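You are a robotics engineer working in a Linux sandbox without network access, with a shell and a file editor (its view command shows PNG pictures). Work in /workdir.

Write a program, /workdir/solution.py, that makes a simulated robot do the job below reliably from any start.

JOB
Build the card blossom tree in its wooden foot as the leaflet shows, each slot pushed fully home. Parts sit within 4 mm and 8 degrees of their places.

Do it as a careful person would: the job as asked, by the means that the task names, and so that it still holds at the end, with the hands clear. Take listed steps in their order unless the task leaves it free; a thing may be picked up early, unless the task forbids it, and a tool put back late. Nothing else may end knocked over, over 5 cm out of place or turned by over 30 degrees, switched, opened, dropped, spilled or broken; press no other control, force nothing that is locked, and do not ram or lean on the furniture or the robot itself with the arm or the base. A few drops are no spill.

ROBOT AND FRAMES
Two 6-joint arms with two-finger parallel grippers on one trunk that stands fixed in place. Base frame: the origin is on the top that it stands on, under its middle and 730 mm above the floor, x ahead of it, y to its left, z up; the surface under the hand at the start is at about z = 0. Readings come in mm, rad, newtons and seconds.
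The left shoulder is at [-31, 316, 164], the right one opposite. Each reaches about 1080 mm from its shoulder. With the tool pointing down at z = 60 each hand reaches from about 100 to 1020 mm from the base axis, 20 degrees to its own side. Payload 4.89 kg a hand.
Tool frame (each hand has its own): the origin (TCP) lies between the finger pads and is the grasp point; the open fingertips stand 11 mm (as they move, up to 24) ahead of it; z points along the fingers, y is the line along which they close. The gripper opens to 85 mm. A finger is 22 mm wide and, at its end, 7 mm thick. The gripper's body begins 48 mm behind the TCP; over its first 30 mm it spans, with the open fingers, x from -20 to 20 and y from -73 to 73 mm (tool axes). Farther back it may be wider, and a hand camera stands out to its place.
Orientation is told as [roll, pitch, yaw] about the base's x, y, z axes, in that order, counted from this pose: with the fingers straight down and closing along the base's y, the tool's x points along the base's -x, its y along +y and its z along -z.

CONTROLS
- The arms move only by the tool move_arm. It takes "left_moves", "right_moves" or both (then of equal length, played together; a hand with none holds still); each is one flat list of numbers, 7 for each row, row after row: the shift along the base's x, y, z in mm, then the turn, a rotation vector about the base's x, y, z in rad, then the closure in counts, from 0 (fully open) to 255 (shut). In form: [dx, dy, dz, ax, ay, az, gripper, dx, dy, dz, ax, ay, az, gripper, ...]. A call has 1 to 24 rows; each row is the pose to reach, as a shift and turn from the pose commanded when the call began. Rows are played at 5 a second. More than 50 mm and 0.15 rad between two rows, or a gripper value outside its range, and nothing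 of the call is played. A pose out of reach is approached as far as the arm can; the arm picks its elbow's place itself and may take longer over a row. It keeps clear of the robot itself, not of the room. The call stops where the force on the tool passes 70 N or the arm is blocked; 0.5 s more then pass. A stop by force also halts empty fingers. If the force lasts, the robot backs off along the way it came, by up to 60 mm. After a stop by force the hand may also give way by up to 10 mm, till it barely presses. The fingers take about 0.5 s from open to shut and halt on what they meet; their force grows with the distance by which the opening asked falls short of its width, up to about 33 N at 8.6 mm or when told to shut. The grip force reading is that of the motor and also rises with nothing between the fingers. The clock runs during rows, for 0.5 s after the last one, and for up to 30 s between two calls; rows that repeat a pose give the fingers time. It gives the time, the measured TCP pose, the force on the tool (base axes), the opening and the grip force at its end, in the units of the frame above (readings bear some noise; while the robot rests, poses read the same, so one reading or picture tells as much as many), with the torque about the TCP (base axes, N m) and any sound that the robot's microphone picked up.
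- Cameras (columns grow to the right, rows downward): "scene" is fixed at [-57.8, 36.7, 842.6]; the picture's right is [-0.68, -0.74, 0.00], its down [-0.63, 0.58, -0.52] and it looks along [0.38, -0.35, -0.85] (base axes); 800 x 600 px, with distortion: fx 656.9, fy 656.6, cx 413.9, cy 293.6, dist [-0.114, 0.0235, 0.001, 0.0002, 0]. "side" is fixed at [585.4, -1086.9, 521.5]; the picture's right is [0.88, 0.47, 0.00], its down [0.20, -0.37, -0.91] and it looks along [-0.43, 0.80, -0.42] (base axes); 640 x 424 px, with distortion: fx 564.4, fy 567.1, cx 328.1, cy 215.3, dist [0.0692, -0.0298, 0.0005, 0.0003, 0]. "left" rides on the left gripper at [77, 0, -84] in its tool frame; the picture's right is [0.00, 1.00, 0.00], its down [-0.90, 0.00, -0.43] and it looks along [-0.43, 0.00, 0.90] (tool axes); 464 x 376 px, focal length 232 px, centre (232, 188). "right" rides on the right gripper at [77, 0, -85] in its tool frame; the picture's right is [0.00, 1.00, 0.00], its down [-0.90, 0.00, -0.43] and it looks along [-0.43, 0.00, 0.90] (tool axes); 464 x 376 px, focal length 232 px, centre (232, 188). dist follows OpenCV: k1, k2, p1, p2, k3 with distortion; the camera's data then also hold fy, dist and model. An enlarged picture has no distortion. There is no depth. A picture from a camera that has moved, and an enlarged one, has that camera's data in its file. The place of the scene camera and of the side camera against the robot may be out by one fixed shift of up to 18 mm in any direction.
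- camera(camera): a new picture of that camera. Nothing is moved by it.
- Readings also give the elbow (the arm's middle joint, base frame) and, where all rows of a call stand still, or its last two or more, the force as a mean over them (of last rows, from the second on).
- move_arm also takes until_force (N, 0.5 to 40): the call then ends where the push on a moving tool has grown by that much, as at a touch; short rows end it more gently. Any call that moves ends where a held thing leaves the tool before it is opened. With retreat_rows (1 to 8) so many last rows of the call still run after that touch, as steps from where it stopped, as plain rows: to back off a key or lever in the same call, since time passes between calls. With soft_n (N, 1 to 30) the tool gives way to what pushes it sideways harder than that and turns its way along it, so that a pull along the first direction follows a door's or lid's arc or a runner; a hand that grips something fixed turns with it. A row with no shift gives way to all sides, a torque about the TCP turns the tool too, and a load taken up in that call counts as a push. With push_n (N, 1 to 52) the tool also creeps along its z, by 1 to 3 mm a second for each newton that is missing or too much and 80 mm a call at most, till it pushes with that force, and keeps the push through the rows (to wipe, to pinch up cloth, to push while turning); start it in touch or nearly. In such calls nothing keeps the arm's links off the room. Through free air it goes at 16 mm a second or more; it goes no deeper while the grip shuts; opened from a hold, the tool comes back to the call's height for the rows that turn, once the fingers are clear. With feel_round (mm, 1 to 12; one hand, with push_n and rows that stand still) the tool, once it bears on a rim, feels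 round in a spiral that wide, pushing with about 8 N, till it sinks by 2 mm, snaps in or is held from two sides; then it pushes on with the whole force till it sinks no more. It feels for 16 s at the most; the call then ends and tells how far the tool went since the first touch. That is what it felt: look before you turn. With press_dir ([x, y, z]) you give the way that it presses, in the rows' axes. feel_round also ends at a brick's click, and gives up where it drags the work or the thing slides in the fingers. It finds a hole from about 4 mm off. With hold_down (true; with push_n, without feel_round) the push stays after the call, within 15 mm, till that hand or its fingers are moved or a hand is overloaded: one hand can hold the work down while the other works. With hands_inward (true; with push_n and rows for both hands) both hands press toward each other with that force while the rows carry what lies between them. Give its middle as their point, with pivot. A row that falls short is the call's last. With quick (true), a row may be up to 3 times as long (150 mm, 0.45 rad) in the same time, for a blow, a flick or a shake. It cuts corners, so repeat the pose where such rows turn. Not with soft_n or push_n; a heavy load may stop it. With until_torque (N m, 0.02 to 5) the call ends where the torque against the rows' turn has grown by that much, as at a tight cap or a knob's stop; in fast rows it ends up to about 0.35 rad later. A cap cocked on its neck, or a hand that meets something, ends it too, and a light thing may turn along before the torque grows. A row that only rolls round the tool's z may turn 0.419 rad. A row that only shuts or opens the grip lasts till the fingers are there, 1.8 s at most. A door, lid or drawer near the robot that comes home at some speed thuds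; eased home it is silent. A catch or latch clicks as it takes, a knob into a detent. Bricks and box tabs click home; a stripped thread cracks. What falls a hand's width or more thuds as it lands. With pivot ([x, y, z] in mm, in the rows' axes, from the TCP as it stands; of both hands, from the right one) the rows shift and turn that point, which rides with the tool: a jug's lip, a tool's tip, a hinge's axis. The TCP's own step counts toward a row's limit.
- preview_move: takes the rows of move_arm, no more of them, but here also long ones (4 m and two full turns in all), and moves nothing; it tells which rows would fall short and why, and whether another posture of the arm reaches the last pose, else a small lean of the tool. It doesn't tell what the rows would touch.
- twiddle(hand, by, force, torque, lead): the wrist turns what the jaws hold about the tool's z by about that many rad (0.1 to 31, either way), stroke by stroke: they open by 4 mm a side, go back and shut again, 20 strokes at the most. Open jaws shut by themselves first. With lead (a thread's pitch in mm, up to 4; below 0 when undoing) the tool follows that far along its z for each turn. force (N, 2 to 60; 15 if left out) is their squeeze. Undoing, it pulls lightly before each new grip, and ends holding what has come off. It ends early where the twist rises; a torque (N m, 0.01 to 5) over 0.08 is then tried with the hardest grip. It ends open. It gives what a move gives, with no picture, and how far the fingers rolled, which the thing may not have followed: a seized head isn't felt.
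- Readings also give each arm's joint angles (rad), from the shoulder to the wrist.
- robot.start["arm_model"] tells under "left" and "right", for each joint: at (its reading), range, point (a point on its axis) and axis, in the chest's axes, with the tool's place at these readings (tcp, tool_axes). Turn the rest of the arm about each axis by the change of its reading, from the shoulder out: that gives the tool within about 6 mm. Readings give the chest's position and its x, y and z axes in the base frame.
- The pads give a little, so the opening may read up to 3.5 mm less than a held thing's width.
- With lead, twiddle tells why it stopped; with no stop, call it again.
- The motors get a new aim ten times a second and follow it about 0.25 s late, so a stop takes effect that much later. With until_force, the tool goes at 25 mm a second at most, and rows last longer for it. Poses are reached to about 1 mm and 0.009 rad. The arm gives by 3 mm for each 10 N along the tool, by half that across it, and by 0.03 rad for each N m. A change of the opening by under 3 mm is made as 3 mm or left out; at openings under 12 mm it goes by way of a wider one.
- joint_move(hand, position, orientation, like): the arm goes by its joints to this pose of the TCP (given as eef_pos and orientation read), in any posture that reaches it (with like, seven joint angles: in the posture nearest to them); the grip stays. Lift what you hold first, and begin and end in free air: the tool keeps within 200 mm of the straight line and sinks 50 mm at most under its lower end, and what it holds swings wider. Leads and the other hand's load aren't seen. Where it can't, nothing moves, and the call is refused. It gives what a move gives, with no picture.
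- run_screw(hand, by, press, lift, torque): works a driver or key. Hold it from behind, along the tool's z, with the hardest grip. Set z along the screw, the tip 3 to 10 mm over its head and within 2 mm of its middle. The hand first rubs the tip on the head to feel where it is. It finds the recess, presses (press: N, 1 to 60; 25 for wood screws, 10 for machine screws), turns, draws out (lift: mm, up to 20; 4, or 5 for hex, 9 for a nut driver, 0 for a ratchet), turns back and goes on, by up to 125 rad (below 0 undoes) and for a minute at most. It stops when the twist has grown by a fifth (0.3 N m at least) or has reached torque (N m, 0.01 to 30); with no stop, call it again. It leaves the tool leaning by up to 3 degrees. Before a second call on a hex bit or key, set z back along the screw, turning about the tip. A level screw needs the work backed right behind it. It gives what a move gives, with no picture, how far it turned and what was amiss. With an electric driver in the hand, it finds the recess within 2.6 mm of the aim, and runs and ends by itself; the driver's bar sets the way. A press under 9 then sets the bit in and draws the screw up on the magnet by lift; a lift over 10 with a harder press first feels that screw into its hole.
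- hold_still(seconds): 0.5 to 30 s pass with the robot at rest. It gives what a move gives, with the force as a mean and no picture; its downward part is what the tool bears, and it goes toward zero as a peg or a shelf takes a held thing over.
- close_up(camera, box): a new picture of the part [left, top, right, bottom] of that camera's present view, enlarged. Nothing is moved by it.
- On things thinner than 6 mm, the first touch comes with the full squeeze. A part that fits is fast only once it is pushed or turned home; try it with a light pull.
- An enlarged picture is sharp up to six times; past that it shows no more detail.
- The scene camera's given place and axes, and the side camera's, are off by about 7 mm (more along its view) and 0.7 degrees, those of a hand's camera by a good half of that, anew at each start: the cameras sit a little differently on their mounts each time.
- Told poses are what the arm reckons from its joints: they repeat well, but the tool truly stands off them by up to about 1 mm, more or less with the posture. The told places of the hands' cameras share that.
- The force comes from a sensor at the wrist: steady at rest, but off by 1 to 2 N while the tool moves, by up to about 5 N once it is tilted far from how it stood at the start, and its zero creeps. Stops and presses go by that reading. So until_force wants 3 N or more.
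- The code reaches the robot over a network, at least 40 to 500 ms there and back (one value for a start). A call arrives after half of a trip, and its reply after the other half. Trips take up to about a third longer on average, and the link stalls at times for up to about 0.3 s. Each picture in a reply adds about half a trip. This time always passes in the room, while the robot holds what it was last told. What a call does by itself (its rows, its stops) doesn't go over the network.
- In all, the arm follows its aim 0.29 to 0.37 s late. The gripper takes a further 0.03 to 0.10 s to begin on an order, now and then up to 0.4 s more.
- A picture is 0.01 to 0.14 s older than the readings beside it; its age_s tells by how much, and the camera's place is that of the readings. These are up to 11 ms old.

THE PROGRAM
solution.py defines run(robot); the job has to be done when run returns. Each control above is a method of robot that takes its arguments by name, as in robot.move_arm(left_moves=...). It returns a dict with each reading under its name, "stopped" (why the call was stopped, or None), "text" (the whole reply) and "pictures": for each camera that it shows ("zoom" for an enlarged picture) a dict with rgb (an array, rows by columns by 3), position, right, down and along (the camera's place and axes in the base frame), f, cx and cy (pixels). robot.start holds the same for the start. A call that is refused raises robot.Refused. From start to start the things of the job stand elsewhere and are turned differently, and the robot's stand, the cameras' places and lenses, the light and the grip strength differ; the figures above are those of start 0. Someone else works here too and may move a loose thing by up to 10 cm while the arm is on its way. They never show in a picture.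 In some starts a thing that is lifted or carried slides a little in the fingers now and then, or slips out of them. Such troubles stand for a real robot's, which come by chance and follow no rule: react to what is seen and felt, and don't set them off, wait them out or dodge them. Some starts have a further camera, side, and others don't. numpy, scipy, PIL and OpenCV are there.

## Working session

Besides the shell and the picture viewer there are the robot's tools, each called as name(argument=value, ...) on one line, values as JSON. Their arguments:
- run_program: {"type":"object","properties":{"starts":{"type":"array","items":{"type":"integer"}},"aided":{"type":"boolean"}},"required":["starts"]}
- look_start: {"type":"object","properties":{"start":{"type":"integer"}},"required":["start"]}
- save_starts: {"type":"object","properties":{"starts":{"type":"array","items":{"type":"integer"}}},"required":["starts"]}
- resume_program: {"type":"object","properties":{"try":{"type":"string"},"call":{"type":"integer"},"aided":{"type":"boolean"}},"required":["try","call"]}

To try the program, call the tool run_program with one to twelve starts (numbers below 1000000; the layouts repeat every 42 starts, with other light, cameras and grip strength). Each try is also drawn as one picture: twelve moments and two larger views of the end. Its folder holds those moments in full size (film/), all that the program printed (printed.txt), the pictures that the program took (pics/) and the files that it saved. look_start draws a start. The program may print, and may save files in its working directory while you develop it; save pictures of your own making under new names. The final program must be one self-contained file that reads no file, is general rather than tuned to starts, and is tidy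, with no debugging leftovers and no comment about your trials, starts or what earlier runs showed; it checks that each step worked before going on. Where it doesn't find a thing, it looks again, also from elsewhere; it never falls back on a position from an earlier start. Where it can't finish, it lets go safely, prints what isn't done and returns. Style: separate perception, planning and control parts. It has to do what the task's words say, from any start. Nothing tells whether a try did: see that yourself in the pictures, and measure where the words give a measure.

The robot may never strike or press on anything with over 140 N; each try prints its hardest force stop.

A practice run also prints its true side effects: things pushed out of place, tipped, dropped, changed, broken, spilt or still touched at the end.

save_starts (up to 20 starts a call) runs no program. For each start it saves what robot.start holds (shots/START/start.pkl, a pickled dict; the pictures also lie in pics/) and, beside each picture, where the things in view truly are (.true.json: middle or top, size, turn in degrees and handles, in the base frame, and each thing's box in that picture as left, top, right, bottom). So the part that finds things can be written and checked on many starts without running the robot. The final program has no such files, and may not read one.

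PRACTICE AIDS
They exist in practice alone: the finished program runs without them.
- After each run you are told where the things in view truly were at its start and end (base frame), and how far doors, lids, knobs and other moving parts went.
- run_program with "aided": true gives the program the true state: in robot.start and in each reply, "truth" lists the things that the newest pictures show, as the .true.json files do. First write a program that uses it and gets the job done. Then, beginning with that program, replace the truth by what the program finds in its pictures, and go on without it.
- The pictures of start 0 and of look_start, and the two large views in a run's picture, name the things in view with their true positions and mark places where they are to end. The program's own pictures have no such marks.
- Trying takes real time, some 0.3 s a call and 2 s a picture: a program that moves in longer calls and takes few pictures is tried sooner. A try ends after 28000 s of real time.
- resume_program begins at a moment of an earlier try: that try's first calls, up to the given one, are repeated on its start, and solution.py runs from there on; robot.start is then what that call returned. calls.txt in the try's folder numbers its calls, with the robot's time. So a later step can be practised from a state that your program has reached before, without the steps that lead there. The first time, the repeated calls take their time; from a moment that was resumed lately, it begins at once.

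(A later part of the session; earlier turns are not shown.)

```bash
cd /workdir && sed -n 2312,2340p solution.py; sed -n 2420,2841p solution.py
```

```text
class Job:
    """Carries out the plan step by step, and plans anew whenever a step turns out otherwise."""

    def __init__(self, robot):
        self.arms = Arms(robot)
        self.sight = Sight(robot)
        self.table = Scene(unpacked_kit(), {hand: ArmState(self.arms.joints(hand)) for hand in HANDS}, known=False)
        self.planned = self.table
        self.first_pictures = []
        self.origins = {}
        self.faults = []
        self.misses, self.rescues = collections.Counter(), collections.Counter()
        self.vanishings = 0

    @property
    def scene(self):
        """The table as last seen, with the arms as they stand now."""
        scene = self.table
        for hand in HANDS:
            opening = max(self.arms.width(hand), CARD_THICKNESS)
            scene = scene.with_arm(hand, joints=self.arms.joints(hand), opening=opening)
        return scene

    # Getting about

    def travel(self, hand, joints):
        """Takes an arm along a free path, round postures that the robot rules out. Tells whether it got there."""
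        for _ in range(MOST_DETOURS):
            route = find_route(self.scene, hand, joints)
            found = self.sight.fallen_pose(self.scene.seated(part, None, spot), part, pictures) if pictures else None
            if found is not None:
                self.table = self.table.seated(part, None, found)
                return True
        return False

    def seek(self, part):
        """Searches for a disc that has fallen: where it was taken from, and then all over the table."""
        if self.examine(part, self.table.things[part].pose):
            return
        for wide, close in self.overviews():
            spots = self.sight.fallen_discs(self.scene, part, close + wide, self.first_pictures)
            if any(self.examine(part, spot) for spot in spots):
                return

    def calibrate(self, hand, pictures):
        self.rest(OTHER[hand])
        things = self.table.things
        middle = 0.65 * things["foot"].pose[:3, 3] + 0.35 * things["rack5"].pose[:3, 3] + 30 * UP
        views = views_around(self.scene, hand, middle, ((240, 300, 380, 450), (380, 450, 300)), 0.3)
        pictures = pictures + [self.sight.picture(self.scene, hand) for _ in self.visit(hand, views)]
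        if len(pictures) < 2:
            raise Stuck(f"no room to calibrate the {hand} camera")
        self.table = self.sight.calibrate(self.scene, hand, pictures)

    def check_plan(self):
        for root in ROOTS:
            distance, angle = gap(self.table.things[root].pose, self.planned.things[root].pose)
            if distance > 5 or angle > 0.05:
                raise Changed(f"the {root} has moved")

    def look(self, hand, name):
        """Finds a thing, and all that stands with it, exactly."""
        root = self.table.root(name)
        self.arms.pause()
        fit = self.sight.look(self.scene, hand, root)
        if fit.score(self.table.group(root)) < SURE_SCORE:
            self.table = self.sight.glance(self.scene, hand)
            fit = self.sight.look(self.scene, hand, root)
        if fit.score(self.table.group(root)) < LEAST_SCORE:
            raise Vanished(f"the {root} is not where it was") if root in ROOTS else Missed(root)
        self.table = replace(self.table, things=fit.things)
        return fit

    def measure_hold(self, hand, root):
        """Finds with the other hand's camera how a part sits in the fingers: where it is, or else held up to it."""
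        viewer, part = OTHER[hand], self.table.arms[hand].part
        elsewhere = self.visit(hand, itertools.islice(showing_poses(self.scene, hand, root), 3))
        for _ in itertools.chain([self.arms.tool(hand)], elsewhere):
            found = None
            for _ in self.visit(viewer, views_of_load(self.scene, viewer, root)[:4]):
                found = self.sight.held_pose(self.scene, viewer, part, root)
                if found is not None:
                    self.table = self.table.with_arm(hand, hold=inverse(self.arms.tool(hand)) @ found)
                    break
            self.rest(viewer)
            if found is not None:
                return

    def inspect(self):
        """Looks at the tree from its sides, and notes the parts that do not show in their seats."""
        self.rest("right")
        group, middle = self.table.group("foot"), self.table.things["foot"].pose[:3, 3] + 120 * UP
        views = views_around(self.scene, "left", middle, [(300, 400, 520)], 0.8)
        pictures = [self.sight.picture_of(self.scene, "left", group) for _ in self.visit("left", views[:4])]
        if not pictures:
            raise Stuck("no room to inspect the tree")
        self.faults = self.sight.badly_seated(self.scene, pictures)

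    # Steps

    def approach(self, hand, name, aim, rise, point):
        """Lines a hand up over a pose near a thing, and tells how well that shows.

        aim gives that pose from the table as last seen.
        """
        self.rest(OTHER[hand])
        hover = shifted(aim(), rise * UP)
        close_by = gap(self.arms.tool(hand), hover)[0] < 40
        self.go_to(hand, hover if close_by else lookout(self.scene, hand, hover))
        self.arms.pause()
        self.table = self.sight.glance(self.scene, hand)
        self.check_plan()
        if self.arms.go_to_height(hand, aim()[2, 3] + rise, 12.0, 8.0):
            raise Bumped(f"the {hand} hand met something")
        support = self.look(hand, name).support[name]
        self.check_plan()
        self.arms.align(hand, shifted(aim(), rise * UP), point)
        self.arms.tare(hand)
        return support

    def take_hold(self, step):
        """Shuts the fingers on a part's faces. One that has slipped back into its seat has to show there plainly."""
        def aim():
            return self.table.loosened(step.part) @ step.grasp.tool

        self.arms.open(step.hand, WORK_OPENING)
        support = self.approach(step.hand, step.part, aim, step.rise, (0, 0, FINGERTIP))
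        if support < GOOD_SCORE and step.part in self.origins and not self.misses[step.part]:
            raise Missed(step.part)
        met_something = self.arms.go_to_height(step.hand, aim()[2, 3], 4.0, 5.0)
        if met_something or not self.arms.grip(step.hand):
            self.let_go(step.hand, aim()[2, 3] + step.rise)
            raise Missed(step.part)

    def let_go(self, hand, height):
        self.arms.release(hand)
        self.arms.go_to_height(hand, height, 9.0)

    def pick(self, step):
        self.take_hold(step)
        self.lift(step, between_fingers(inverse(self.arms.tool(step.hand)) @ self.table.things[step.part].pose))

    def lift(self, step, hold):
        """Lifts a gripped part. If its block comes along, both are set down again."""
        hand, origin = step.hand, self.table.things[step.part]
        self.origins[step.part], self.misses[step.part] = origin, 0
        self.table = self.table.taken(hand, step.part, hold)
        self.arms.shift(hand, step.rise * UP, 7.0)
        if self.arms.load(hand) > BLOCK_WEIGHT / 2:
            self.arms.pause()
        if self.arms.load(hand) > BLOCK_WEIGHT:
            hover = self.arms.height(hand)
            self.arms.shift(hand, -step.rise * UP, 3.0, FIRM_PUSH)
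            self.table = self.table.seated(step.part, origin.on, origin.seat)
            self.let_go(hand, hover)
            raise Changed(f"{step.part} is jammed in its slot")
        self.rise(hand)

    def pinch(self, step):
        """Lifts a fallen disc by its rim. Around one that lies flat, the fingertips are first set down."""
        def aim():
            return self.table.things[step.part].pose @ step.grasp.tool

        hand = step.hand
        self.arms.open(hand, PINCH_OPENING)
        self.approach(hand, step.part, aim, step.rise, (0, 0, FINGERTIP))
        if not self.arms.go_to_height(hand, aim()[2, 3] + 6, 4.0, 5.0):
            self.arms.go_to_height(hand, aim()[2, 3] - 8 * self.table.things[step.part].lying, 1.0, LIGHT_PUSH)
        set_down = abs(self.arms.height(hand) - aim()[2, 3]) < 5
        self.arms.shift(hand, PINCH_LIFT * UP, 2.0)
        if not (set_down and self.arms.grip(hand, 2 * DISC_RADIUS)):
            self.arms.open(hand, PINCH_OPENING)
            raise Missed(step.part)
        self.lift(step, inverse(self.arms.tool(hand)) @ self.table.things[step.part].pose)

    def reach_down(self, hand, tool):
        """Lowers shut fingers to a pose."""
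        self.rest(OTHER[hand])
        self.arms.open(hand, 0.0)
        self.go_to(hand, shifted(tool, STROKE_RISE * UP))
        if self.arms.shift(hand, -STROKE_RISE * UP, 6.0, 6.0):
            raise Bumped(f"the {hand} hand met something")

    def end_stroke(self, step):
        """Lifts the fingers, and finds the disc that they have moved."""
        self.arms.shift(step.hand, STROKE_RISE * UP, 9.0)
        self.arms.release(step.hand)
        if not self.examine(step.part, step.goal):
            raise Missed(step.part)

    def topple(self, step):
        self.reach_down(step.hand, step.tool)
        self.arms.shift(step.hand, step.way, 4.0, FIRM_PUSH)
        self.end_stroke(step)

    def sweep(self, step):
        """Reaches in from where the disc is to end, presses on it and draws it back along that way."""
        hand = step.hand
        self.reach_down(hand, shifted(step.tool, step.way))
        if self.arms.shift(hand, -step.way, 5.0, 6.0):
            raise Bumped(f"the {hand} hand met something")
        floor = self.table.floor(self.table.things[step.part].pose[:3, 3])
        self.arms.go_to_height(hand, floor + PINCH_HEIGHT - 8, 1.0, LIGHT_PUSH)
        self.arms.shift(hand, step.way, 3.0, push_n=SWEEP_PUSH, press_dir=[0, 0, -1])
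        self.end_stroke(step)

    def take_over(self, step):
        hand, giver = step.hand, OTHER[step.hand]
        self.rest(hand)
        self.arms.open(hand, WORK_OPENING)
        self.go_to(giver, step.place @ inverse(self.table.arms[giver].hold))
        self.go_to(hand, shifted(step.place @ step.grasp.tool, step.rise * UP))
        self.arms.pause()
        aim = self.scene.pose_of(step.part) @ step.grasp.tool
        self.arms.align(hand, shifted(aim, step.rise * UP), (0, 0, FINGERTIP))
        if self.arms.go_to_height(hand, aim[2, 3], 4.0, 5.0) or not self.arms.grip(hand):
            self.let_go(hand, aim[2, 3] + step.rise)
            self.lay_down(giver)
            raise Missed(step.part)
        hold = inverse(self.arms.tool(hand)) @ self.scene.pose_of(step.part)
        self.table = self.table.with_arm(giver, part=None, hold=None).taken(hand, step.part, between_fingers(hold))
        self.arms.release(giver)
        self.arms.shift(hand, step.rise * UP, 7.0)

    def work_loose(self, step, support):
        """Draws a disc that did not go home off its tip. As long as the tree comes up with it, it is eased aside.

        support tells how well the card showed before.
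        """
        hand, stop = step.hand, self.arms.height(step.hand)
        for aside in EASINGS:
            self.arms.go_to_height(hand, stop + TRIAL_LIFT, 2.0)
            self.arms.pause()
            if self.sight.look(self.scene, hand, "foot").score(CARDS) > 0.85 * support:
                return
            self.arms.go_to_height(hand, stop, 1.45, LIGHT_PUSH)
            self.arms.shift(hand, self.table.things[step.on].pose[:3, :3] @ aside, 1.0)

    def place(self, step):
        hand, hold, thing = step.hand, self.table.arms[step.hand].hold, self.table.things[step.part]

        def aim():
            nudge = pose(NUDGES[self.misses[step.part] % len(NUDGES)])
            return mating_pose(self.table, step) @ nudge @ inverse(hold)

        support = self.approach(hand, step.on, aim, step.rise, apply(hold, (0, 0, thing.shape.outline[:, 1].min())))
        home, highest = aim()[2, 3], lookout(self.scene, hand, self.arms.tool(hand))[2, 3]
        self.arms.push_down(hand, home, push_for(thing))
        short_by = self.arms.height(hand) - home
        if not PAST_HOME < short_by <= ENGAGED:
            if step.on in CARDS:
                self.work_loose(step, support)
            self.arms.go_to_height(hand, min(home + step.rise + np.clip(short_by, 0, 30), highest), 7.0)
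            self.misses[step.part] += 1
            self.look(hand, step.on)
            self.measure_hold(hand, self.table.root(step.on))
            raise Changed(f"{step.part} did not go into its slot")
        self.table = self.table.seated(step.part, step.on, step.seat)
        self.let_go(hand, home + step.rise)
        if self.look(hand, step.part).support[step.part] < LEAST_SCORE or short_by > NEARLY_HOME:
            self.inspect()
            if self.faults:
                raise Changed(f"{self.faults[0]} does not sit well")

    def press(self, step):
        self.misses[step.part] += 1
        self.take_hold(step)
        height = self.arms.height(step.hand)
        self.arms.shift(step.hand, -ENGAGED * UP, 1.45, push_for(self.table.things[step.part]))
        self.let_go(step.hand, height + step.rise)
        self.inspect()

    def drag(self, step):
        hand, root = step.hand, self.table.root(step.part)
        self.take_hold(step)
        hover = self.arms.height(hand) + step.rise
        self.arms.shift(hand, DRAG_LIFT * UP, 2.0)
        hold = inverse(self.arms.tool(hand)) @ self.table.things[root].pose
        for _ in range(MOST_PULLS):
            change = step.goal @ inverse(self.table.things[root].pose)
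            self.arms.slide(hand, change @ self.arms.tool(hand), 3.0, FIRM_PUSH)
            moved = self.arms.tool(hand) @ hold
            self.table = self.table.moved(root, level_pose(*moved[:2, 3], yaw_of(moved)))
            distance, angle = gap(self.table.things[root].pose, step.goal)
            if distance < 1.5 and angle < 0.02:
                break
        self.let_go(hand, hover)
        self.look(hand, root)

    def lay_down(self, hand):
        """Sets the part in a hand down on a free spot of the table."""
        part = self.table.arms[hand].part
        self.rest(OTHER[hand])
        for tool in self.visit(hand, free_spots(self.scene, hand)):
            self.arms.shift(hand, -STROKE_RISE * UP, 3.0, FIRM_PUSH)
            self.table = self.table.seated(part, None, self.scene.pose_of(part))
            self.let_go(hand, tool[2, 3] + STROKE_RISE)
            return
        raise Stuck(f"there is no room to set {part} down")

    def set_aside(self, step):
        self.lay_down(step.hand)
        self.seek(step.part)

    def perform(self, step):
        actions = {Pick: self.pick, Place: self.place, Drag: self.drag, Press: self.press, Topple: self.topple,
                   Sweep: self.sweep, Pinch: self.pinch, TakeOver: self.take_over, SetAside: self.set_aside}
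        actions[type(step)](step)
        self.planned = after(self.planned, [step])
        self.check_plan()

    # The whole

    def get_ready(self):
        """Finds the things and calibrates the cameras, as far as that is still to be done."""
        if not self.table.known:
            self.first_pictures = self.survey()
        for hand in HANDS:
            if hand not in self.sight.calibrated:
                self.calibrate(hand, self.first_pictures if hand == "left" else [])

    def next_steps(self):
        """The steps to take now; none once the tree is finished and inspected."""
        self.planned = self.scene
        tight = replace(self.planned, least_room=TIGHT_ROOM)
        for name in self.faults:
            steps = plan_press(tight, name) if name in tight.things and self.misses[name] < MOST_MISSES - 1 else []
            if steps:
                return steps
        for name, thing in tight.things.items():
            if thing.fallen and not held_parts(tight) and not retrievable(self.planned, name):
                self.rescues[name] += 1
                steps = plan_rescue((self.planned, tight), name) if self.rescues[name] <= MOST_RESCUES else []
                if steps:
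                    return steps
                if not retrievable(tight, name):
                    self.table = self.table.without(name)
                    return self.next_steps()
        hopeless = [part for part in held_parts(tight) if self.misses[part] >= MOST_MISSES]
        for scene in () if hopeless else (self.planned, tight):
            steps = plan_job(scene)
            if steps is not None:
                return steps
        for part in hopeless or held_parts(tight):
            self.misses[part] = 0
            steps = plan_put_back(tight, tight.things[part].on, self.origins[part])
            if steps:
                return steps
        if any(arm.barred for arm in tight.arms.values()):
            self.table = self.table.with_arm("left", barred=()).with_arm("right", barred=())
            return self.next_steps()
        for part in held_parts(tight):
            if part not in CARDS:
                return [SetAside(tight.things[part].on, part)]
        raise Stuck("there is no way to go on")

    def back_off(self, hand, trouble):
        """Lifts a hand clear. Later plans avoid a posture in which it was stopped or could not see."""
        if isinstance(trouble, (Blocked, Vanished)):
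            self.table = self.table.barring(hand, self.arms.joints(hand))
        with contextlib.suppress(Blocked):
            self.rise(hand)
        if self.arms.holding[hand] and isinstance(trouble, Bumped):
            self.misses[self.table.arms[hand].part] += 1
            self.measure_hold(hand, "foot")

    def recover(self, trouble):
        """Brings the hands clear and the picture of the table up to date."""
        for hand in HANDS:
            part = self.table.arms[hand].part
            if part is None:
                self.arms.release(hand)
            elif not self.arms.holding[hand]:
                self.table = self.table.seated(part, self.origins[part].on, self.origins[part].seat)
            if not isinstance(trouble, Changed) and not self.resting(hand):
                self.back_off(hand, trouble)
        self.vanishings += isinstance(trouble, Vanished)
        if self.vanishings > MOST_VANISHINGS:
            raise Stuck(f"time and again, {trouble}")
        if isinstance(trouble, (Vanished, Bumped)) and self.table.known:
            with contextlib.suppress(Vanished):
                self.survey()
        if isinstance(trouble, Missed):
            self.reckon_with_miss(trouble.part)

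    def reckon_with_miss(self, part):
        """A disc that was carried and is not in its place is sought; a part that cannot be had is given up."""
        self.misses[part] += 1
        if self.misses[part] >= MOST_MISSES:
            self.table = self.table.without(part)
        elif part in self.origins and part not in CARDS:
            self.seek(part)

    def build(self):
        """Works until the tree is finished and has been inspected."""
        for hand in HANDS:
            self.arms.shift(hand, 150 * UP, 30.0)
            self.arms.open(hand, WORK_OPENING)
        trouble, inspected = None, False
        for _ in range(MOST_SETBACKS):
            try:
                if trouble:
                    self.recover(trouble)
                trouble = None
                self.get_ready()
                steps = self.next_steps()
                if inspected and not steps:
                    return
                for step in steps:
                    self.perform(step)
                inspected = not steps
                if inspected:
                    self.inspect()
            except Trouble as setback:
                print(f"Setback: {setback}.")
                trouble = setback
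        raise Stuck("there were too many setbacks")

    def empty(self, hand):
        """Gets rid of the part in a hand: back where it came from, or else on the table."""
        self.planned = self.scene
        with contextlib.suppress(Trouble):
            for step in plan_put_back(self.planned, hand, self.origins[self.table.arms[hand].part]):
                self.perform(step)
        if self.arms.holding[hand]:
            self.lay_down(hand)

    def wind_up(self):
        """Leaves the hands empty and clear of the table."""
        for hand in HANDS:
            with contextlib.suppress(Trouble, Stuck):
                if self.arms.holding[hand] and self.table.arms[hand].part:
                    self.empty(hand)
                self.arms.release(hand)
                self.rest(hand)

    def shortcomings(self):
        return ([f"the {card} card is not in the foot" for card in CARDS if card not in self.table.group("foot")]
                + [f"a tip of the {tip.card} card lacks its {tip.colour} disc" for tip in open_tips(self.table)]
                + [f"{name} does not show in its seat" for name in self.faults])


def run(robot):
    job = Job(robot)
    try:
        job.build()
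    except (Stuck, Trouble) as reason:
        print(f"Stopping: {reason}.")
    job.wind_up()
    shortcomings = job.shortcomings()
    print("Not done: " + "; ".join(shortcomings) + "." if shortcomings else "The tree is built.")
```

```bash
cd /workdir && sed -n 1205,1455p solution.py; sed -n 595,682p solution.py; sed -n 2060,2104p solution.py; cat dev/build.sh; ls dev
```

```text
# Planning: paths through free air
# ======================================================================================

TRAVEL_ROOM = 22.0
LOAD_ROOM = 40.0
ROUTE_ROOM = np.array([[TRAVEL_ROOM], [TRAVEL_ROOM], [LOAD_ROOM]])
BARRED_REACH = 70.0
ROWS_PER_CALL = 23
JOINT_LEVERS = np.array([600.0, 700.0, 600.0, 400.0, 300.0, 150.0])


def joint_distance(a, b):
    """Roughly how far the hand travels between two sets of joint angles."""
    return np.linalg.norm((a - b) * JOINT_LEVERS, axis=-1)


def joint_line(a, b, step):
    return np.linspace(a, b, int(joint_distance(a, b) / step) + 2)


def bar_gaps(arm, joints):
    """How far each row of joints lies from the nearest barred posture, up to BARRED_REACH."""
    return joint_distance(joints[:, None], np.reshape(arm.barred, (-1, 6))).min(1, initial=BARRED_REACH)


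def held_parts(scene):
    return [arm.part for arm in scene.arms.values() if arm.part]


def shoulder_gaps(scene, hand, headings):
    """Gaps between the things on the table and the shoulder of an upright arm that swings round."""
    joints = np.c_[headings, np.tile(REST[1:], (len(headings), 1))]
    return scene.thing_gaps(padded(link_spheres(hand, joints))[:, UPPER_LINKS], held_parts(scene)).min(1)


def find_route(scene, hand, goal):
    """Joint angles of the corners of a free path to the goal, or None."""
    arm = scene.arms[hand]
    ends = np.array([arm.joints, goal])
    end_tools = forward_kinematics(hand, ends)
    end_gaps = np.array(scene.clearances(hand, ends)) - 1
    if end_gaps[:, 1].min() < 0:
        return None
    end_gaps[0] = np.minimum(end_gaps[0], shoulder_gaps(scene, hand, np.linspace(*ends[:, 0], 60)).min() - 1)
    least_heading = JOINT_LOW[0] if scene.known else ends[:, 0].min() - 0.01
    leeway = 30 + 3 * joint_distance(arm.joints, np.clip(arm.joints, JOINT_LOW, JOINT_HIGH))

    def free(joints, room):
        """The room asked for grows from what there is at both ends; a load gets more, as it may have slid."""
        tcp = forward_kinematics(hand, joints)[:, None, :3, 3]
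        growth = np.array([0, 0.06, 0.06])[:, None, None] * np.linalg.norm(tcp - end_tools[:, :3, 3], axis=-1)
        wanted = np.minimum((end_gaps[:, None, :] + growth).min(-1), room)
        roomy = (np.array(scene.clearances(hand, joints)) >= wanted).all(0)
        from_ends = joint_distance(joints[:, None], ends)
        roomy &= bar_gaps(arm, joints) + 1 >= (bar_gaps(arm, ends) + 0.3 * from_ends).min(1, initial=BARRED_REACH)
        return roomy & (well_posed(joints) | (from_ends[:, 0] < leeway)) & (joints[:, 0] >= least_heading)

    raised = [shifted(tool, np.outer((50, 120, 220, 350), UP)) for tool in end_tools]
    raised, reached = inverse_kinematics(hand, np.concatenate(raised))
    drawn_in = [np.r_[end[0], REST[1:5], end[5]] for end in ends]
    helpers = np.concatenate([raised[reached], drawn_in])
    random = np.random.default_rng(0)
    nodes, verdicts = ends, {}
    for spread, share in ((0.15, 1.0), (0.3, 1.0), (0.5, 0.7), (0.7, 0.45)):
        nodes = np.concatenate([nodes, helpers[free(helpers, share * ROUTE_ROOM)]])
        route = shortest_route(nodes, verdicts, lambda a, b: free(joint_line(a, b, 14.0), share * ROUTE_ROOM).all())
        if route is not None:
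            return route
        verdicts = {edge: True for edge, verdict in verdicts.items() if verdict}
        helpers = nodes[random.integers(len(nodes), size=30)] + random.normal(0, spread, (30, 6))
    return None


def shortest_route(nodes, verdicts, passable):
    """Shortest way from node 0 to node 1. Only edges of promising routes are checked."""
    lengths = joint_distance(nodes[:, None], nodes) + 100
    for _ in range(150):
        for (a, b), verdict in verdicts.items():
            if not verdict:
                lengths[a, b] = lengths[b, a] = np.inf
        distances, previous = dijkstra(lengths, indices=1, return_predecessors=True)
        if np.isinf(distances[0]):
            return None
        route = [0]
        while route[-1] != 1:
            route.append(previous[route[-1]])
        for edge in zip(route, route[1:]):
            if edge not in verdicts:
                verdicts[edge] = passable(nodes[edge[0]], nodes[edge[1]])
            if not verdicts[edge]:
                break
        else:
            return nodes[route]
    return None


def route_legs(scene, hand, route):
    """A route as legs of tool poses at even times: slower where it is tight, and eased at both ends."""
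    for a, b in zip(route, route[1:]):
        joints = joint_line(a, b, 10.0)
        tools = forward_kinematics(hand, joints)
        stride = np.clip(1.6 * np.min(scene.clearances(hand, joints)[1:], axis=0), 18, 46)[1:]
        shifts, turns = np.array([gap(*pair) for pair in zip(tools, tools[1:])]).T
        swings = np.abs(joints[1] - joints[0]).max()
        times = np.r_[0, np.cumsum(np.maximum(np.maximum(shifts / stride, turns / 0.125), swings / 0.15))]
        legs = int(times[-1] / (ROWS_PER_CALL - 3)) + 1
        count = int(times[-1] / legs) + 3
        speeds = np.minimum(1, 0.36 * np.minimum(np.arange(count) + 1, count - np.arange(count)))
        for leg in range(legs):
            moments = (leg + np.cumsum(speeds) / speeds.sum()) * times[-1] / legs
            shares = np.interp(moments, times, np.linspace(0, 1, len(times)))
            yield forward_kinematics(hand, a + np.outer(shares, b - a))


@functools.lru_cache(maxsize=None)
def lowest_heading(scene, hand):
    """How far an arm can swing outward from rest before its shoulder meets something."""
    headings = np.linspace(REST[0], JOINT_LOW[0], 120)
    blocked = shoulder_gaps(scene, hand, headings) < scene.least_room[0]
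    return headings[np.argmax(blocked)] if blocked.any() else JOINT_LOW[0]


def postures(scene, hand, tools):
    """Joint angles for these tool poses, and which of them the arm can get to."""
    joints, reached = inverse_kinematics(hand, tools)
    reached &= bar_gaps(scene.arms[hand], joints) >= BARRED_REACH
    return joints, reached & (joints[:, 0] > lowest_heading(scene, hand))


def roomy_poses(scene, hand, tools):
    """Those of these tool poses at which a hand can stand with room around it."""
    joints, good = postures(scene, hand, tools)
    if good.any():
        links, *others = scene.clearances(hand, joints[good])
        good[good] = (links > scene.least_room[0] + 2) & (np.min(others, axis=0) > TRAVEL_ROOM)
    return np.reshape(tools, (-1, 4, 4))[good]


# ======================================================================================
# Planning: where to look from
# ======================================================================================

CLEAR_OF_FINGERS = 0.3
SURVEY_ROUNDS = [
    [((290, 60, 0), 520, -0.3, 0.1), ((320, -150, 0), 560, -0.5, 0.25), ((280, -480, 0), 630, -1.8, 0.58),
     ((260, -150, 0), 580, -2.7, 0.2)],
    [((250, 120, 0), 500, 1.6, 0.3), ((480, -220, 0), 560, -0.6, 0.45), ((250, -520, 0), 640, -1.5, 0.62),
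     ((150, -150, 0), 520, 3.0, 0.4)]]


def viewing_tool(target, distance, azimuth, slope):
    """Tool pose whose camera sees the target, clear of the fingers, along an azimuth and a slope from straight down."""
    camera = level_pose(target[0], target[1], azimuth, target[2]) @ pose(turn=(0, -slope, 0))
    camera = camera @ np.array([[0, 1, 0, 0], [1, 0, 0, 0], [0, 0, -1, distance], [0, 0, 0, 1]])
    return camera @ pose(turn=(-CLEAR_OF_FINGERS, 0, 0)) @ inverse(CAMERA_MOUNT)


def views_around(scene, hand, target, distances, slope):
    """Tool poses that see the target from up to six sides, at the first of the distances that leaves room."""
    views = []
    for side, azimuth in enumerate(np.radians(np.arange(-150, 151, 60))):
        choices = [viewing_tool(target, distance, azimuth + aside, slope)
                   for aside in (0, 0.35, -0.35) for distance in distances[side % len(distances)]]
        views += list(roomy_poses(scene, hand, choices)[:1])
    return sorted(views, key=lambda tool: inverse_kinematics(hand, tool)[0][0, 5])


def in_view(tools, points):
    """Whether points lie well within the picture of the hand's camera; one of the two may be many."""
    cameras = tools @ CAMERA_MOUNT
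    local = ((points - cameras[..., :3, 3])[:, None, :] @ cameras[..., :3, :3])[:, 0]
    return (np.abs(local[:, :2]) * CAMERA_FOCAL < 0.42 * CAMERA_SIZE * local[:, 2:]).all(1)


def share_seen(scene, viewer, tool, points, target):
    """The share of these points that a hand's camera sees from a tool pose, past the robot and all things but one."""
    own_links = link_spheres(viewer, inverse_kinematics(viewer, tool)[0])[0, MAIN_LINKS]
    robot = np.r_[scene.arm_spheres(OTHER[viewer], shell_only=True), own_links, pedestal_spheres(viewer), MAST_SPHERES]
    eye = (tool @ CAMERA_MOUNT)[:3, 3]
    hidden = ~in_view(tool, points) | spheres_hide(robot, eye, points)
    for name, thing in scene.things.items():
        if name != target and thing.on not in HANDS:
            hidden |= thing.shape.hides(apply(inverse(thing.pose), eye), apply(inverse(thing.pose), points), 1.0)
    return 1 - hidden.mean()


def views_of_fallen(scene, viewer, name):
    """Tool poses that see a fallen disc, the best first."""
    thing = scene.things[name]
    centre, outline = thing.pose[:3, 3], apply(thing.pose, thing.shape.spheres()[:, :3])

    def merit(tool):
        facing = unit((tool @ CAMERA_MOUNT)[:3, 3] - centre) @ thing.pose[:3, 1]
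        return share_seen(scene, viewer, tool, outline, name) * min(abs(facing), 0.4)

    views = [view for slope in (0.5, 0.2) for view in views_around(scene, viewer, centre, [(240, 330, 420)], slope)]
    return sorted(views, key=merit, reverse=True)


def views_of_load(scene, viewer, root):
    """Tool poses that see the face of the part in the other hand and a thing beneath it, the best first."""
    part = scene.arms[OTHER[viewer]].part
    frame, shape, base = scene.pose_of(part), scene.things[part].shape, scene.things[root]
    centre, outline = apply(frame, shape.centre), apply(frame, shape.spheres()[:, :3])
    corners = apply(base.pose, base.shape.footprint + (2 * base.shape.half[2] + 2) * UP)

    def merit(tool):
        way = (tool @ CAMERA_MOUNT)[:3, 3] - centre
        part_seen, base_seen = (share_seen(scene, viewer, tool, points, part) for points in (outline, corners))
        return abs(unit(way) @ frame[:3, 1]) * part_seen * (0.6 + 0.4 * base_seen) - np.linalg.norm(way) / 5000

    choices = [viewing_tool(0.6 * centre + 0.4 * base.pose[:3, 3], *view) for view in
               itertools.product((300, 400, 520), np.arange(18) * np.pi / 9, (0.6, 0.8, 1.0))]
    rated = sorted(((merit(tool), tool) for tool in roomy_poses(scene, viewer, choices)), key=lambda pair: -pair[0])
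    return [tool for value, tool in rated if value > 0.15]


def showing_poses(scene, hand, root):
    """Roomy tool poses, high over a thing, at which the other hand can see the part that this one holds."""
    arm = scene.arms[hand]
    x, y = scene.things[root].pose[:2, 3]
    turns = yaw_of(scene.pose_of(arm.part)) + np.array([0, 1, -1, 2, -2]) * np.pi / 4
    places = itertools.product(turns, (300, 380), (0, 130, -130), (0, 100))
    tools = [level_pose(x + ahead, y + aside, yaw, z) @ inverse(arm.hold) for yaw, z, aside, ahead in places]
    for tool in roomy_poses(scene, hand, tools)[::2]:
        if views_of_load(scene.with_arm(hand, joints=inverse_kinematics(hand, tool)[0][0]), OTHER[hand], root):
            yield tool


# ======================================================================================
# Planning: which hand takes which part, and how
# ======================================================================================

WORK_OPENING, PINCH_OPENING = 17.0, 58.0
PINCH_HEIGHT = 19.5
OFF_TABLE = 5.0
STEEP, UPRIGHT = 0.8, 1.35
STROKE_RISE = 60.0
GOOD_ROOM = np.array([22.0, 6.5, 8.0])
TIGHT_ROOM = (4.0, 0.5, 0.5)
TOUCHING_ROOM = (0.0, -5.0, -30.0)
HOVER_ROOM = 18.0
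SECURE_DEPTH = 32
LONGEST_DRAG = 42.0
WIDEST_TWIST = 0.35
DRAG_COST = 8.0
FAIR_COST = 34.0
WAITING_COST = 4.0
RETRIEVAL_BONUS = 40.0
MOST_PINCHES = 30

        return {name: replace(thing, pose=self.pose_of(name)) for name, thing in self.things.items()}

    def arm_spheres(self, hand, shell_only=False):
        """Spheres around an arm and its gripper as they stand, and around its pedestal."""
        arm = self.arms[hand]
        links = link_spheres(hand, arm.joints)[0]
        return np.concatenate([links if shell_only else padded(links), pedestal_spheres(hand),
                               placed_spheres(self.tool(hand)[None], hand_spheres(arm.opening))[0]])

    def room_gaps(self, spheres):
        """Gaps to the table, the wall, and the space beside the racks where other things stand."""
        x, y, z, radius = np.moveaxis(spheres, -1, 0)
        gaps = np.minimum(z, WALL_X - x)
        if not self.known:
            near_base = np.hypot(x - ARM_BASE[0], np.abs(y) + ARM_BASE[1]) < 270
            gaps = np.minimum(gaps, z - np.where(near_base, 0, UNSEEN_HEIGHT))
        last_rack = max(apply(self.things[rack].pose, SHAPES[rack].footprint)[:, 1].max() for rack in RACKS)
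        beside = np.maximum(last_rack + 15 - y, 300 - x)
        gaps = np.minimum(gaps, np.maximum(beside, z - CLUTTER_HEIGHT))
        behind = np.maximum(np.maximum(470 + 0.6 * z - x, z - 270), -y)
        return np.minimum(gaps, behind) - radius

    def thing_gaps(self, spheres, skip=()):
        gaps = np.full(spheres.shape[:-1], FAR)
        for name, thing in self.things.items():
            if name in skip:
                continue
            frame, shape = self.pose_of(name), thing.shape
            offsets = spheres[..., :3] - apply(frame, shape.centre)
            near = (offsets ** 2).sum(-1) < (shape.radius + spheres[..., 3] + FAR) ** 2
            if near.any():
                local = offsets[near] @ frame[:3, :3] + shape.centre
                gaps[near] = np.minimum(gaps[near], shape.distance(local) - spheres[near][:, 3])
        return gaps

    def clearances(self, hand, joints, touching=(), alone=False):
        """Smallest gaps of an arm's links, its gripper and its load, for each row of joints.

        The load may touch the things named in touching. With alone, the other arm is
        taken to be out of the way.
        """
        arm, other = self.arms[hand], self.arms[OTHER[hand]]
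        joints = np.atleast_2d(joints)
        tools = forward_kinematics(hand, joints)
        shell = link_spheres(hand, joints)
        links = padded(shell)
        gripper = placed_spheres(tools, hand_spheres(arm.opening))
        skip = {arm.part, other.part} if alone else {arm.part}
        other_arm = pedestal_spheres(OTHER[hand]) if alone else self.arm_spheres(OTHER[hand])

        def outside(spheres, ignored):
            return self.thing_gaps(spheres, ignored), self.room_gaps(spheres), sphere_gaps(spheres, other_arm)

        def least(*gaps):
            return np.min([column.min(1) for column in gaps], axis=0)

        link_gaps = least(*outside(links, skip), sphere_gaps(shell, MAST_SPHERES),
                          sphere_gaps(shell[:, LOWER_LINKS], TRUNK_SPHERES) + 6,
                          sphere_gaps(shell[:, NECK_LINKS], links[:, UPPER_LINKS]) + 8,
                          sphere_gaps(shell[:, NECK_LINKS], pedestal_spheres(hand)) + 8)
        gripper_gaps = least(*outside(gripper, skip), sphere_gaps(gripper, RESERVED_SPHERES),
                             sphere_gaps(gripper, shell[:, MAIN_LINKS]) - OWN_ARM_MARGIN,
                             sphere_gaps(gripper, pedestal_spheres(hand)) - OWN_PEDESTAL_MARGIN)
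        if not arm.part:
            return link_gaps, gripper_gaps, np.full(len(joints), FAR)
        load = placed_spheres(tools @ arm.hold, self.things[arm.part].shape.spheres())
        return link_gaps, gripper_gaps, least(*outside(load, skip | set(touching)), sphere_gaps(load, links[:, :39]),
                                              sphere_gaps(load, np.r_[MAST_SPHERES, pedestal_spheres(hand)]))


# ======================================================================================
# Perception: matching the edges of known shapes to pictures
# ======================================================================================

COLOUR_AXES = np.array([[1 / 3, 1 / 3, 1 / 3], [1.0, -1.0, 0.0], [0.4, 0.4, -0.8]], np.float32).T
DIRECTIONS = 8
FIRM = 1e-4
CAMERA_SLACK = np.array([0.4, 0.4, 0.4, 0.0015, 0.0015, 0.0015])
PARALLAX_ONLY = CAMERA_SLACK * (1, 1, 25, 1, 1, 1)
MOUNT_ERROR = np.array([4.0, 4.0, 4.0, 0.008, 0.008, 0.008])
ON_TABLE = np.array([30.0, 30.0, FIRM, FIRM, FIRM, 0.3])
ON_ITS_FACE = np.array([30.0, FIRM, 30.0, FIRM, 0.5, FIRM])
ON_ITS_RIM = np.array([10.0, 10.0, 0.1, 0.01, FIRM, 0.3])
ASLANT = np.array([3.0, 3.0, 3.0, 0.1, 0.2, 0.1])
CARD_PLAY = np.array([0.5, 0.3, 0.1, 0.015, 0.002, 0.007])
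DISC_PLAY = np.array([0.5, 0.5, 0.2, 0.02, 0.005, 0.01])
EDGE_NOISE = 1.2
SEARCH_STEP = np.array([12.0, 12.0, 0.13])
    return [Press(pick.hand, name, pick.grasp, pick.rise) for pick in steps[:1]]


def mating_pose(scene, step):
    """Where to set a part down. The tall card meets both the foot and the short card, which has some play in it."""
    seat = scene.things[step.on].pose @ step.seat
    if (step.part, step.on) != ("tall", "foot"):
        return seat
    crossing = (0, 0, CROSSING_HEIGHT)
    return shifted(seat, (apply(scene.things["short"].pose, crossing) - apply(seat, crossing)) * (0.5, 0.5, 0))


def free_spots(scene, hand):
    """Tool poses that hold a hand's part just over a free spot of the table, the roomiest first.

    A disc is held flat or aslant, so that it does not roll away.
    """
    arm = scene.arms[hand]
    attitude = np.eye(4) if arm.part in CARDS else resting(0.0 if arm.opening > DISC_RADIUS else 1.0)
    places = [level_pose(*spot, yaw, 45) @ attitude for spot in open_spots(scene) for yaw in np.arange(6) * np.pi / 3]
    return [tool for tool in roomy_poses(scene, hand, places @ inverse(arm.hold))
            if len(roomy_poses(scene, hand, shifted(tool, np.outer((STROKE_RISE, 2 * STROKE_RISE), UP)))) == 2]


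def lookout(scene, hand, hover):
    """The highest pose straight over a hovering hand's that leaves it as much room, and a free way there."""
    tools = shifted(hover, np.outer(np.arange(0, 121, 10), UP))
    joints, reached = inverse_kinematics(hand, tools)
    bars = bar_gaps(scene.arms[hand], joints)
    gaps = passage([replace(scene, least_room=TOUCHING_ROOM)], hand, joints, reached & (bars >= bars[0]))
    first = gaps[:, :1]
    passable = np.logical_and.accumulate(((gaps >= np.minimum(first, GOOD_ROOM[:, None]) - 1) | (first < 0)).all(0))
    enough = passable & (gaps >= np.minimum(first, HOVER_ROOM) - 1).all(0)
    return tools[np.flatnonzero(enough).max(initial=0)]


# ======================================================================================
# Control: arms and grippers
# ======================================================================================

FULL_OPENING = 85.0
LEAST_HELD_WIDTH = 1.0
SLOW_ZONE = 28.0
OVERTRAVEL = 4.0

#!/bin/sh
# usage: build.sh [extra files appended]
cd /workdir/dev; cat src/[1-9]*.py "$@" > /workdir/solution.py
build.sh
common.py
ed.py
feas.py
final_050.py
lib0.py
lint.py
mk_falls.py
mock.py
mock_drop.py
mont.py
moves.py
outline.py
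py
src
src_031
src_035
src_037
src_039
src_041
src_042
src_043
src_050
stub_aided.py
t_cal.py
t_cover.py
t_deep.py
t_exam.py
t_fallen.py
t_find.py
t_fpose.py
t_head.py
t_held.py
t_hover.py
t_kin.py
t_leaf.py
t_lean.py
t_lean2.py
t_lean3.py
t_look.py
t_map.py
t_mask.py
t_plan.py
t_seek.py
t_shape.py
t_surv.py
t_survey.py
t_views.py
t_why.py
topview.py
util.py
v2.py
vis.py
x_drop.py
x_drop2.py
x_drop3.py
x_log.py
x_loose.py
x_loose2.py
x_loose3.py
x_loose4.py
x_loose5.py
x_loose6.py
x_pinch.py
x_prev.py
x_prev_an.py
x_prev_an2.py
x_prev_an3.py
x_prev_an4.py
x_prev_an5.py
x_prev_an6.py
x_prev_chk.py
x_probe.py
x_probe2.py
x_settle.py
x_state.py
```

```bash
cd /workdir && sed -n 1,60p dev/common.py; sed -n 1,50p dev/t_why.py; ls shots | head -50 | tr '\n' ' '; for f in 226_left 229_zoom 239_zoom 255_right; do echo $f; cat runs/050_start73/pics/$f.json | tr -d ' \n'; echo; done; ls runs/050_start73; sed -n 2118,2228p solution.py; sed -n 296,313p solution.py
```

```text
import sys,pickle,glob,json,os,time
def load_src(pat='[1-9]*.py'):
    g={}
    src=''.join(open(f).read() for f in sorted(glob.glob('/workdir/dev/src/'+pat)))
    open('/tmp/_src.py','w').write(src)
    import importlib.util
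    spec=importlib.util.spec_from_file_location('S','/tmp/_src.py'); m=importlib.util.module_from_spec(spec); sys.modules['S']=m; spec.loader.exec_module(m); return m
def truth(s):
    th={}
    for f in glob.glob(f'/workdir/shots/{s}/pics/*.true.json'):
        for t in json.load(open(f))['things']:
            th[(t['name'],tuple(t['centre']))]=t
    return list(th.values())
LAYOUTS=[s for s in range(42) if s!=36]
def true_scene(S,s):
    np=S.np
    th=truth(s); d=pickle.load(open(f'/workdir/shots/{s}/start.pkl','rb'))
    g=lambda n:[t for t in th if t['name']==n]
    P=lambda t,dy=0:S.level_pose(t['centre'][0],t['centre'][1],np.radians(t['yaw']+dy))
    T={}
    T['foot']=S.Thing('foot',P(g('tree foot')[0]))
    a,b=g('short trunk card')[0],g('tall trunk card')[0]
    c=(np.array(a['centre'])+b['centre'])/2; st=S.level_pose(c[0],c[1],np.radians(a['yaw']))
    T['stand']=S.Thing('stand',st); T['short']=S.Thing('short',st@S.stand_seat(0),'stand'); T['tall']=S.Thing('tall',st@S.stand_seat(1),'stand')
    ds=g('blossom disc'); ds.sort(key=lambda t:0)
    groups=[]
    for t in ds:
        for gr in groups:
            if any(np.linalg.norm(np.array(t['centre'])-u['centre'])<45 for u in gr): gr.append(t);break
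        else: groups.append([t])
    while len(groups)>2:
        for i,j in S.itertools.combinations(range(len(groups)),2):
            if any(np.linalg.norm(np.array(t['centre'])-u['centre'])<45 for u in groups[i] for t in groups[j]): groups[i]+=groups.pop(j);break
    for gr in groups:
        r='rack%d'%len(gr); c=np.mean([t['centre'] for t in gr],0); rp=S.level_pose(c[0],c[1],np.radians(gr[0]['yaw']))
        T[r]=S.Thing(r,rp)
        for i in range(len(gr)): T[f'{r}.{i}']=S.Thing('disc',rp@S.rack_seat(r,i),r,{5:['pink','white','white','pink','yellow'],4:['white','pink','pink','white']}[len(gr)][i])
    L=[t for t in g('leaflet') if t['centre'][1]<200] or [{'centre':[560,-300],'yaw':-90}]
    T['leaflet']=S.Thing('leaflet',P(L[0],90))
    for n in S.ROOTS: T[n]=S.replace(T[n],seat=T[n].pose)
    for i,c in enumerate(S.CARDS): T[c]=S.replace(T[c],seat=S.stand_seat(i))
    for r in S.RACKS:
        for i in range(S.RACKS[r]): T[f'{r}.{i}']=S.replace(T[f'{r}.{i}'],seat=S.rack_seat(r,i))
    return S.Scene(T,{h:S.ArmState(np.delete(d['arm_model'][h]['at'],2)) for h in S.HANDS}),d
def log_scene(S,e):
    return S.Scene({n:S.Thing(*t) for n,t in e['things'].items()},{h:S.ArmState(*a) for h,a in e['arms'].items()})
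from common import *
S=load_src('[1-46]*.py'); from S import *
def parts(sc,hand,joints,touching=()):
    arm=sc.arms[hand]; tools=forward_kinematics(hand,joints); shell=link_spheres(hand,joints); links=padded(shell); gr=placed_spheres(tools,hand_spheres(arm.opening)); oa=pedestal_spheres(OTHER[hand])
    return {'Lthing':sc.thing_gaps(links).min(1)-8,'Lroom':sc.room_gaps(links).min(1)-8,'Lped':sphere_gaps(links,oa).min(1)-8,'Lmast':sphere_gaps(shell,MAST_SPHERES).min(1)-8,'Lneck':np.minimum(sphere_gaps(shell[:,NECK_LINKS],links[:,UPPER_LINKS]),sphere_gaps(shell[:,NECK_LINKS],pedestal_spheres(hand))).min(1),'Lres':sphere_gaps(shell[:,LOWER_LINKS],TRUNK_SPHERES).min(1)-2,
      'Gthing':sc.thing_gaps(gr).min(1)-2,'Groom':sc.room_gaps(gr).min(1)-2,'Gres':sphere_gaps(gr,RESERVED_SPHERES).min(1)-2,'Gown':np.minimum(sphere_gaps(gr,shell[:,MAIN_LINKS])-29,sphere_gaps(gr,pedestal_spheres(hand))-16).min(1)-2}
def why(sc,name):
    th=sc.things[name]; G=GRASPS[th.kind]; o=[]
    for hand in HANDS:
        tools=th.pose@np.array([g.tool for g in G]); j,ok=inverse_kinematics(hand,tools)
        if not ok.any(): o.append(hand[0]+':noIK'); continue
        P=parts(sc.with_arm(hand,opening=17.),hand,j); P['head']=(j[:,0]-lowest_heading(sc,hand))*200
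        M=np.array(list(P.values())); w=np.where(ok,M.min(0),-999); b=w.argmax(); T=G[b].tool
        best=min(g.cost+access(sc,hand,name,g)[0] for g in plausible_grasps(sc,hand,name)) if plausible_grasps(sc,hand,name) else np.inf
        o.append(f"{hand[0]}:{w[b]:.0f}{list(P)[M[:,b].argmin()]}@{round(np.degrees(np.arctan2(-T[0,2],-T[2,2])))}/{best:.0f}")
    return ' '.join(o)
if __name__=='__main__':
  for s in map(int,sys.argv[1:]):
    sc,d=true_scene(S,s); f=sc.things['foot'].pose; st=sc.things['stand'].pose
    print(s,'foot',f[:2,3].round(),round(np.degrees(yaw_of(f))),'dist',np.linalg.norm(f[:3,3]-ARM_BASE).round(),'stand',st[:2,3].round(),round(np.degrees(yaw_of(st))),'racks',sc.things['rack5'].pose[:2,3].round(),sc.things['rack4'].pose[:2,3].round(),'lowest',lowest_heading(sc,'right'))
    for c in CARDS: print('   ',c,why(sc,c), '| alone',why(sc.without([k for k in CARDS if k!=c][0]),c))
    for g in [None]+roomy_foot_goals(sc,0)[:4]:
        m=dragged(sc,'foot',g); print('  goal',m.things['foot'].pose[:2,3].round(),round(np.degrees(yaw_of(m.things['foot'].pose))))
        for q in (0,1):
            t=with_cards_in(m,q); print('    q',q,'short',why(t.without('tall'),'short'),'tall',why(t,'tall'),'discs',plan_discs(t)[0])
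0 1 10 11 12 13 14 15 16 17 18 19 2 20 21 22 23 24 25 26 27 28 29 3 30 31 32 33 34 35 37 38 39 4 40 41 42 43 44 5 6 7 8 9 226_left
{"position":[59.9,-253.4,431.5],"right":[0.3666,0.9304,-0.0022],"down":[0.5247,-0.2047,0.8263],"along":[0.7683,-0.3042,-0.5632],"f":232.0,"cx":232.0,"cy":188.0,"age_s":0.053}
229_zoom
{"position":[60.3,-253.6,311.6],"right":[0.3667,0.9304,-0.0021],"down":[0.5247,-0.205,0.8263],"along":[0.7683,-0.3042,-0.5632],"f":462.8,"cx":232.6,"cy":302.6,"age_s":0.041}
239_zoom
{"position":[59.4,-251.4,340.1],"right":[0.3742,0.9273,0.0034],"down":[0.5133,-0.2103,0.832],"along":[0.7722,-0.3096,-0.5548],"f":485.5,"cx":232.9,"cy":345.0,"age_s":0.044}
255_right
{"position":[347.5,-186.1,489.1],"right":[0.8673,-0.4977,0.0041],"down":[-0.3113,-0.5359,0.7847],"along":[-0.3883,-0.6819,-0.6198],"f":232.0,"cx":232.0,"cy":188.0,"age_s":0.025}
calls.txt
film
film.png
pics
printed.txt
solution.py
class Arms:
    """Moves the arms and grippers, and keeps the latest readings."""

    def __init__(self, robot):
        self.robot = robot
        self.reading = robot.start
        self.closure = dict.fromkeys(HANDS, 0)
        self.holding = dict.fromkeys(HANDS, False)
        self.idle_force = dict.fromkeys(HANDS, 0.0)

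    def tool(self, hand):
        turn = Rotation.from_euler("xyz", self.reading[f"{hand}_orientation"]).as_rotvec()
        return pose(self.reading[f"{hand}_eef_pos"], turn) @ TOOL_DOWN

    def joints(self, hand):
        return inverse_kinematics(hand, self.tool(hand))[0][0]

    def width(self, hand):
        return self.reading[f"{hand}_width"]

    def height(self, hand):
        return self.reading[f"{hand}_eef_pos"][2]

    def tare(self, hand):
        self.idle_force[hand] = self.reading[f"{hand}_contact_force"][2]

    def load(self, hand):
        """The weight that a hand has taken up since it was tared."""
        return self.idle_force[hand] - self.reading[f"{hand}_contact_force"][2]

    def leaning(self):
        return "leant on" in self.reading["text"]

    def check_grips(self):
        for hand in HANDS:
            if self.holding[hand] and self.width(hand) < LEAST_HELD_WIDTH:
                self.holding[hand] = False
                raise Slipped(f"the part slipped out of the {hand} hand")

    def pause(self):
        """Lets the arms come to rest."""
        self.reading = self.robot.hold_still(seconds=0.5)
        self.check_grips()

    def send(self, control, hand, rows, **options):
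        moves = np.c_[rows, np.full(len(rows), self.closure[hand])].ravel().tolist()
        try:
            return control(**{f"{hand}_moves": moves}, **options)
        except self.robot.Refused as refusal:
            raise Trouble(f"a move was refused: {refusal}") from refusal

    def rows_through(self, hand, tools):
        origin = self.tool(hand)
        return [np.r_[tool[:3, 3] - origin[:3, 3], turn_between(origin, tool)] for tool in tools]

    def out_of_reach(self, hand, tools):
        """Those of these poses that the robot says its arm would fall short of."""
        text = self.send(self.robot.preview_move, hand, self.rows_through(hand, tools))["text"]
        listed = re.search(r"fall short: row (\d+(, \d+)*)", text)
        return [tools[int(row) - 1] for row in listed.group(1).split(",")] if listed else []

    def play(self, hand, rows, until_force=None, **options):
        """Plays rows of a shift and a turn in one call. Tells whether it ended early at a touch."""
        aim = self.tool(hand)[:3, 3] + rows[-1][:3]
        guard = {"until_force": until_force} if until_force else {}
        was_leaning = self.leaning()
        self.reading = self.send(self.robot.move_arm, hand, rows, **guard, **options)
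        self.check_grips()
        stopped = self.reading["stopped"]
        if stopped and guard and "as much as was asked" in stopped:
            return True
        if stopped:
            raise Bumped(f"the {hand} arm was stopped: {stopped}")
        if self.leaning() and not was_leaning:
            raise Bumped(f"the {hand} arm touched something")
        if np.linalg.norm(self.tool(hand)[:3, 3] - aim) > 20:
            raise Blocked(f"the {hand} arm fell short of its aim")
        return False

    def follow(self, hand, tools, until_force=None):
        """Moves the tool through these poses in one call."""
        return self.play(hand, self.rows_through(hand, tools), until_force)

    def slide(self, hand, target, stride, until_force=None):
        """Moves the tool to a pose in a straight line."""
        origin = self.tool(hand)
        distance, angle = gap(origin, target)
        count = int(max(distance, 200 * angle) / stride) + 1
        tools = [blend(origin, target, (row + 1) / count) for row in range(count)]
        return any(self.follow(hand, tools[first:first + ROWS_PER_CALL], until_force)
                   for first in range(0, count, ROWS_PER_CALL))

    def shift(self, hand, way, stride, until_force=None, **options):
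        """Shifts the tool and leaves its aim alone in all other respects, so that an exact alignment is kept."""
        count = int(np.linalg.norm(way) / stride) + 1
        calls = np.array_split(np.tile(np.r_[way, 0, 0, 0] / count, (count, 1)), (count - 1) // ROWS_PER_CALL + 1)
        return any(self.play(hand, np.cumsum(steps, axis=0), until_force, **options) for steps in calls)

    def go_to_height(self, hand, height, stride, until_force=None):
        return self.shift(hand, (height - self.height(hand)) * UP, stride, until_force)

    def push_down(self, hand, home, force):
        """Lowers the tool a little past a height, or until it is stopped twice at the same place."""
        if not self.go_to_height(hand, home + SLOW_ZONE, 3.0, force):
            self.go_to_height(hand, home - OVERTRAVEL, 1.45, force)
        stop = np.inf
        while home + 1.5 < self.height(hand) < stop - 1.5:
            stop = self.height(hand)
            self.shift(hand, 3 * UP, 3.0)
            self.go_to_height(hand, home - OVERTRAVEL, 1.45, force)


# ======================================================================================
# Model of the robot
# ======================================================================================

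ARM_BASE = np.array([60.0, -420.0, 0.0])
SHOULDER_HEIGHT, UPPER_ARM, FOREARM = 164.0, 425.0, 392.0
WRIST_SIDEWAYS, WRIST_FORWARD, TOOL_LENGTH = 134.0, 100.0, 242.0
JOINT_LOW = np.array([-2.9, -1.55, 0.22, -1.05, 0.35, -2.88])
JOINT_HIGH = np.array([2.9, 1.85, 2.78, 4.65, 2.79, 2.88])
LEAST_WRIST_REACH = 75.0
FINGERTIP, FINGER_WIDTH = 24.0, 22.0
TOOL_DOWN = np.diag([-1.0, 1.0, -1.0, 1.0])
CAMERA_MOUNT = np.array([[0, -0.902, -0.4317, 77], [1, 0, 0, 0], [0, -0.4317, 0.902, -84.5], [0, 0, 0, 1]])
CAMERA_FOCAL, CAMERA_SIZE = 232.0, np.array([464, 376])
REST = np.array([2.1, -0.3, 0.9, 0.6, np.pi / 2, 0.0])
MIRROR = {"right": np.array([1.0, 1.0, 1.0]), "left": np.array([1.0, -1.0, 1.0])}
```

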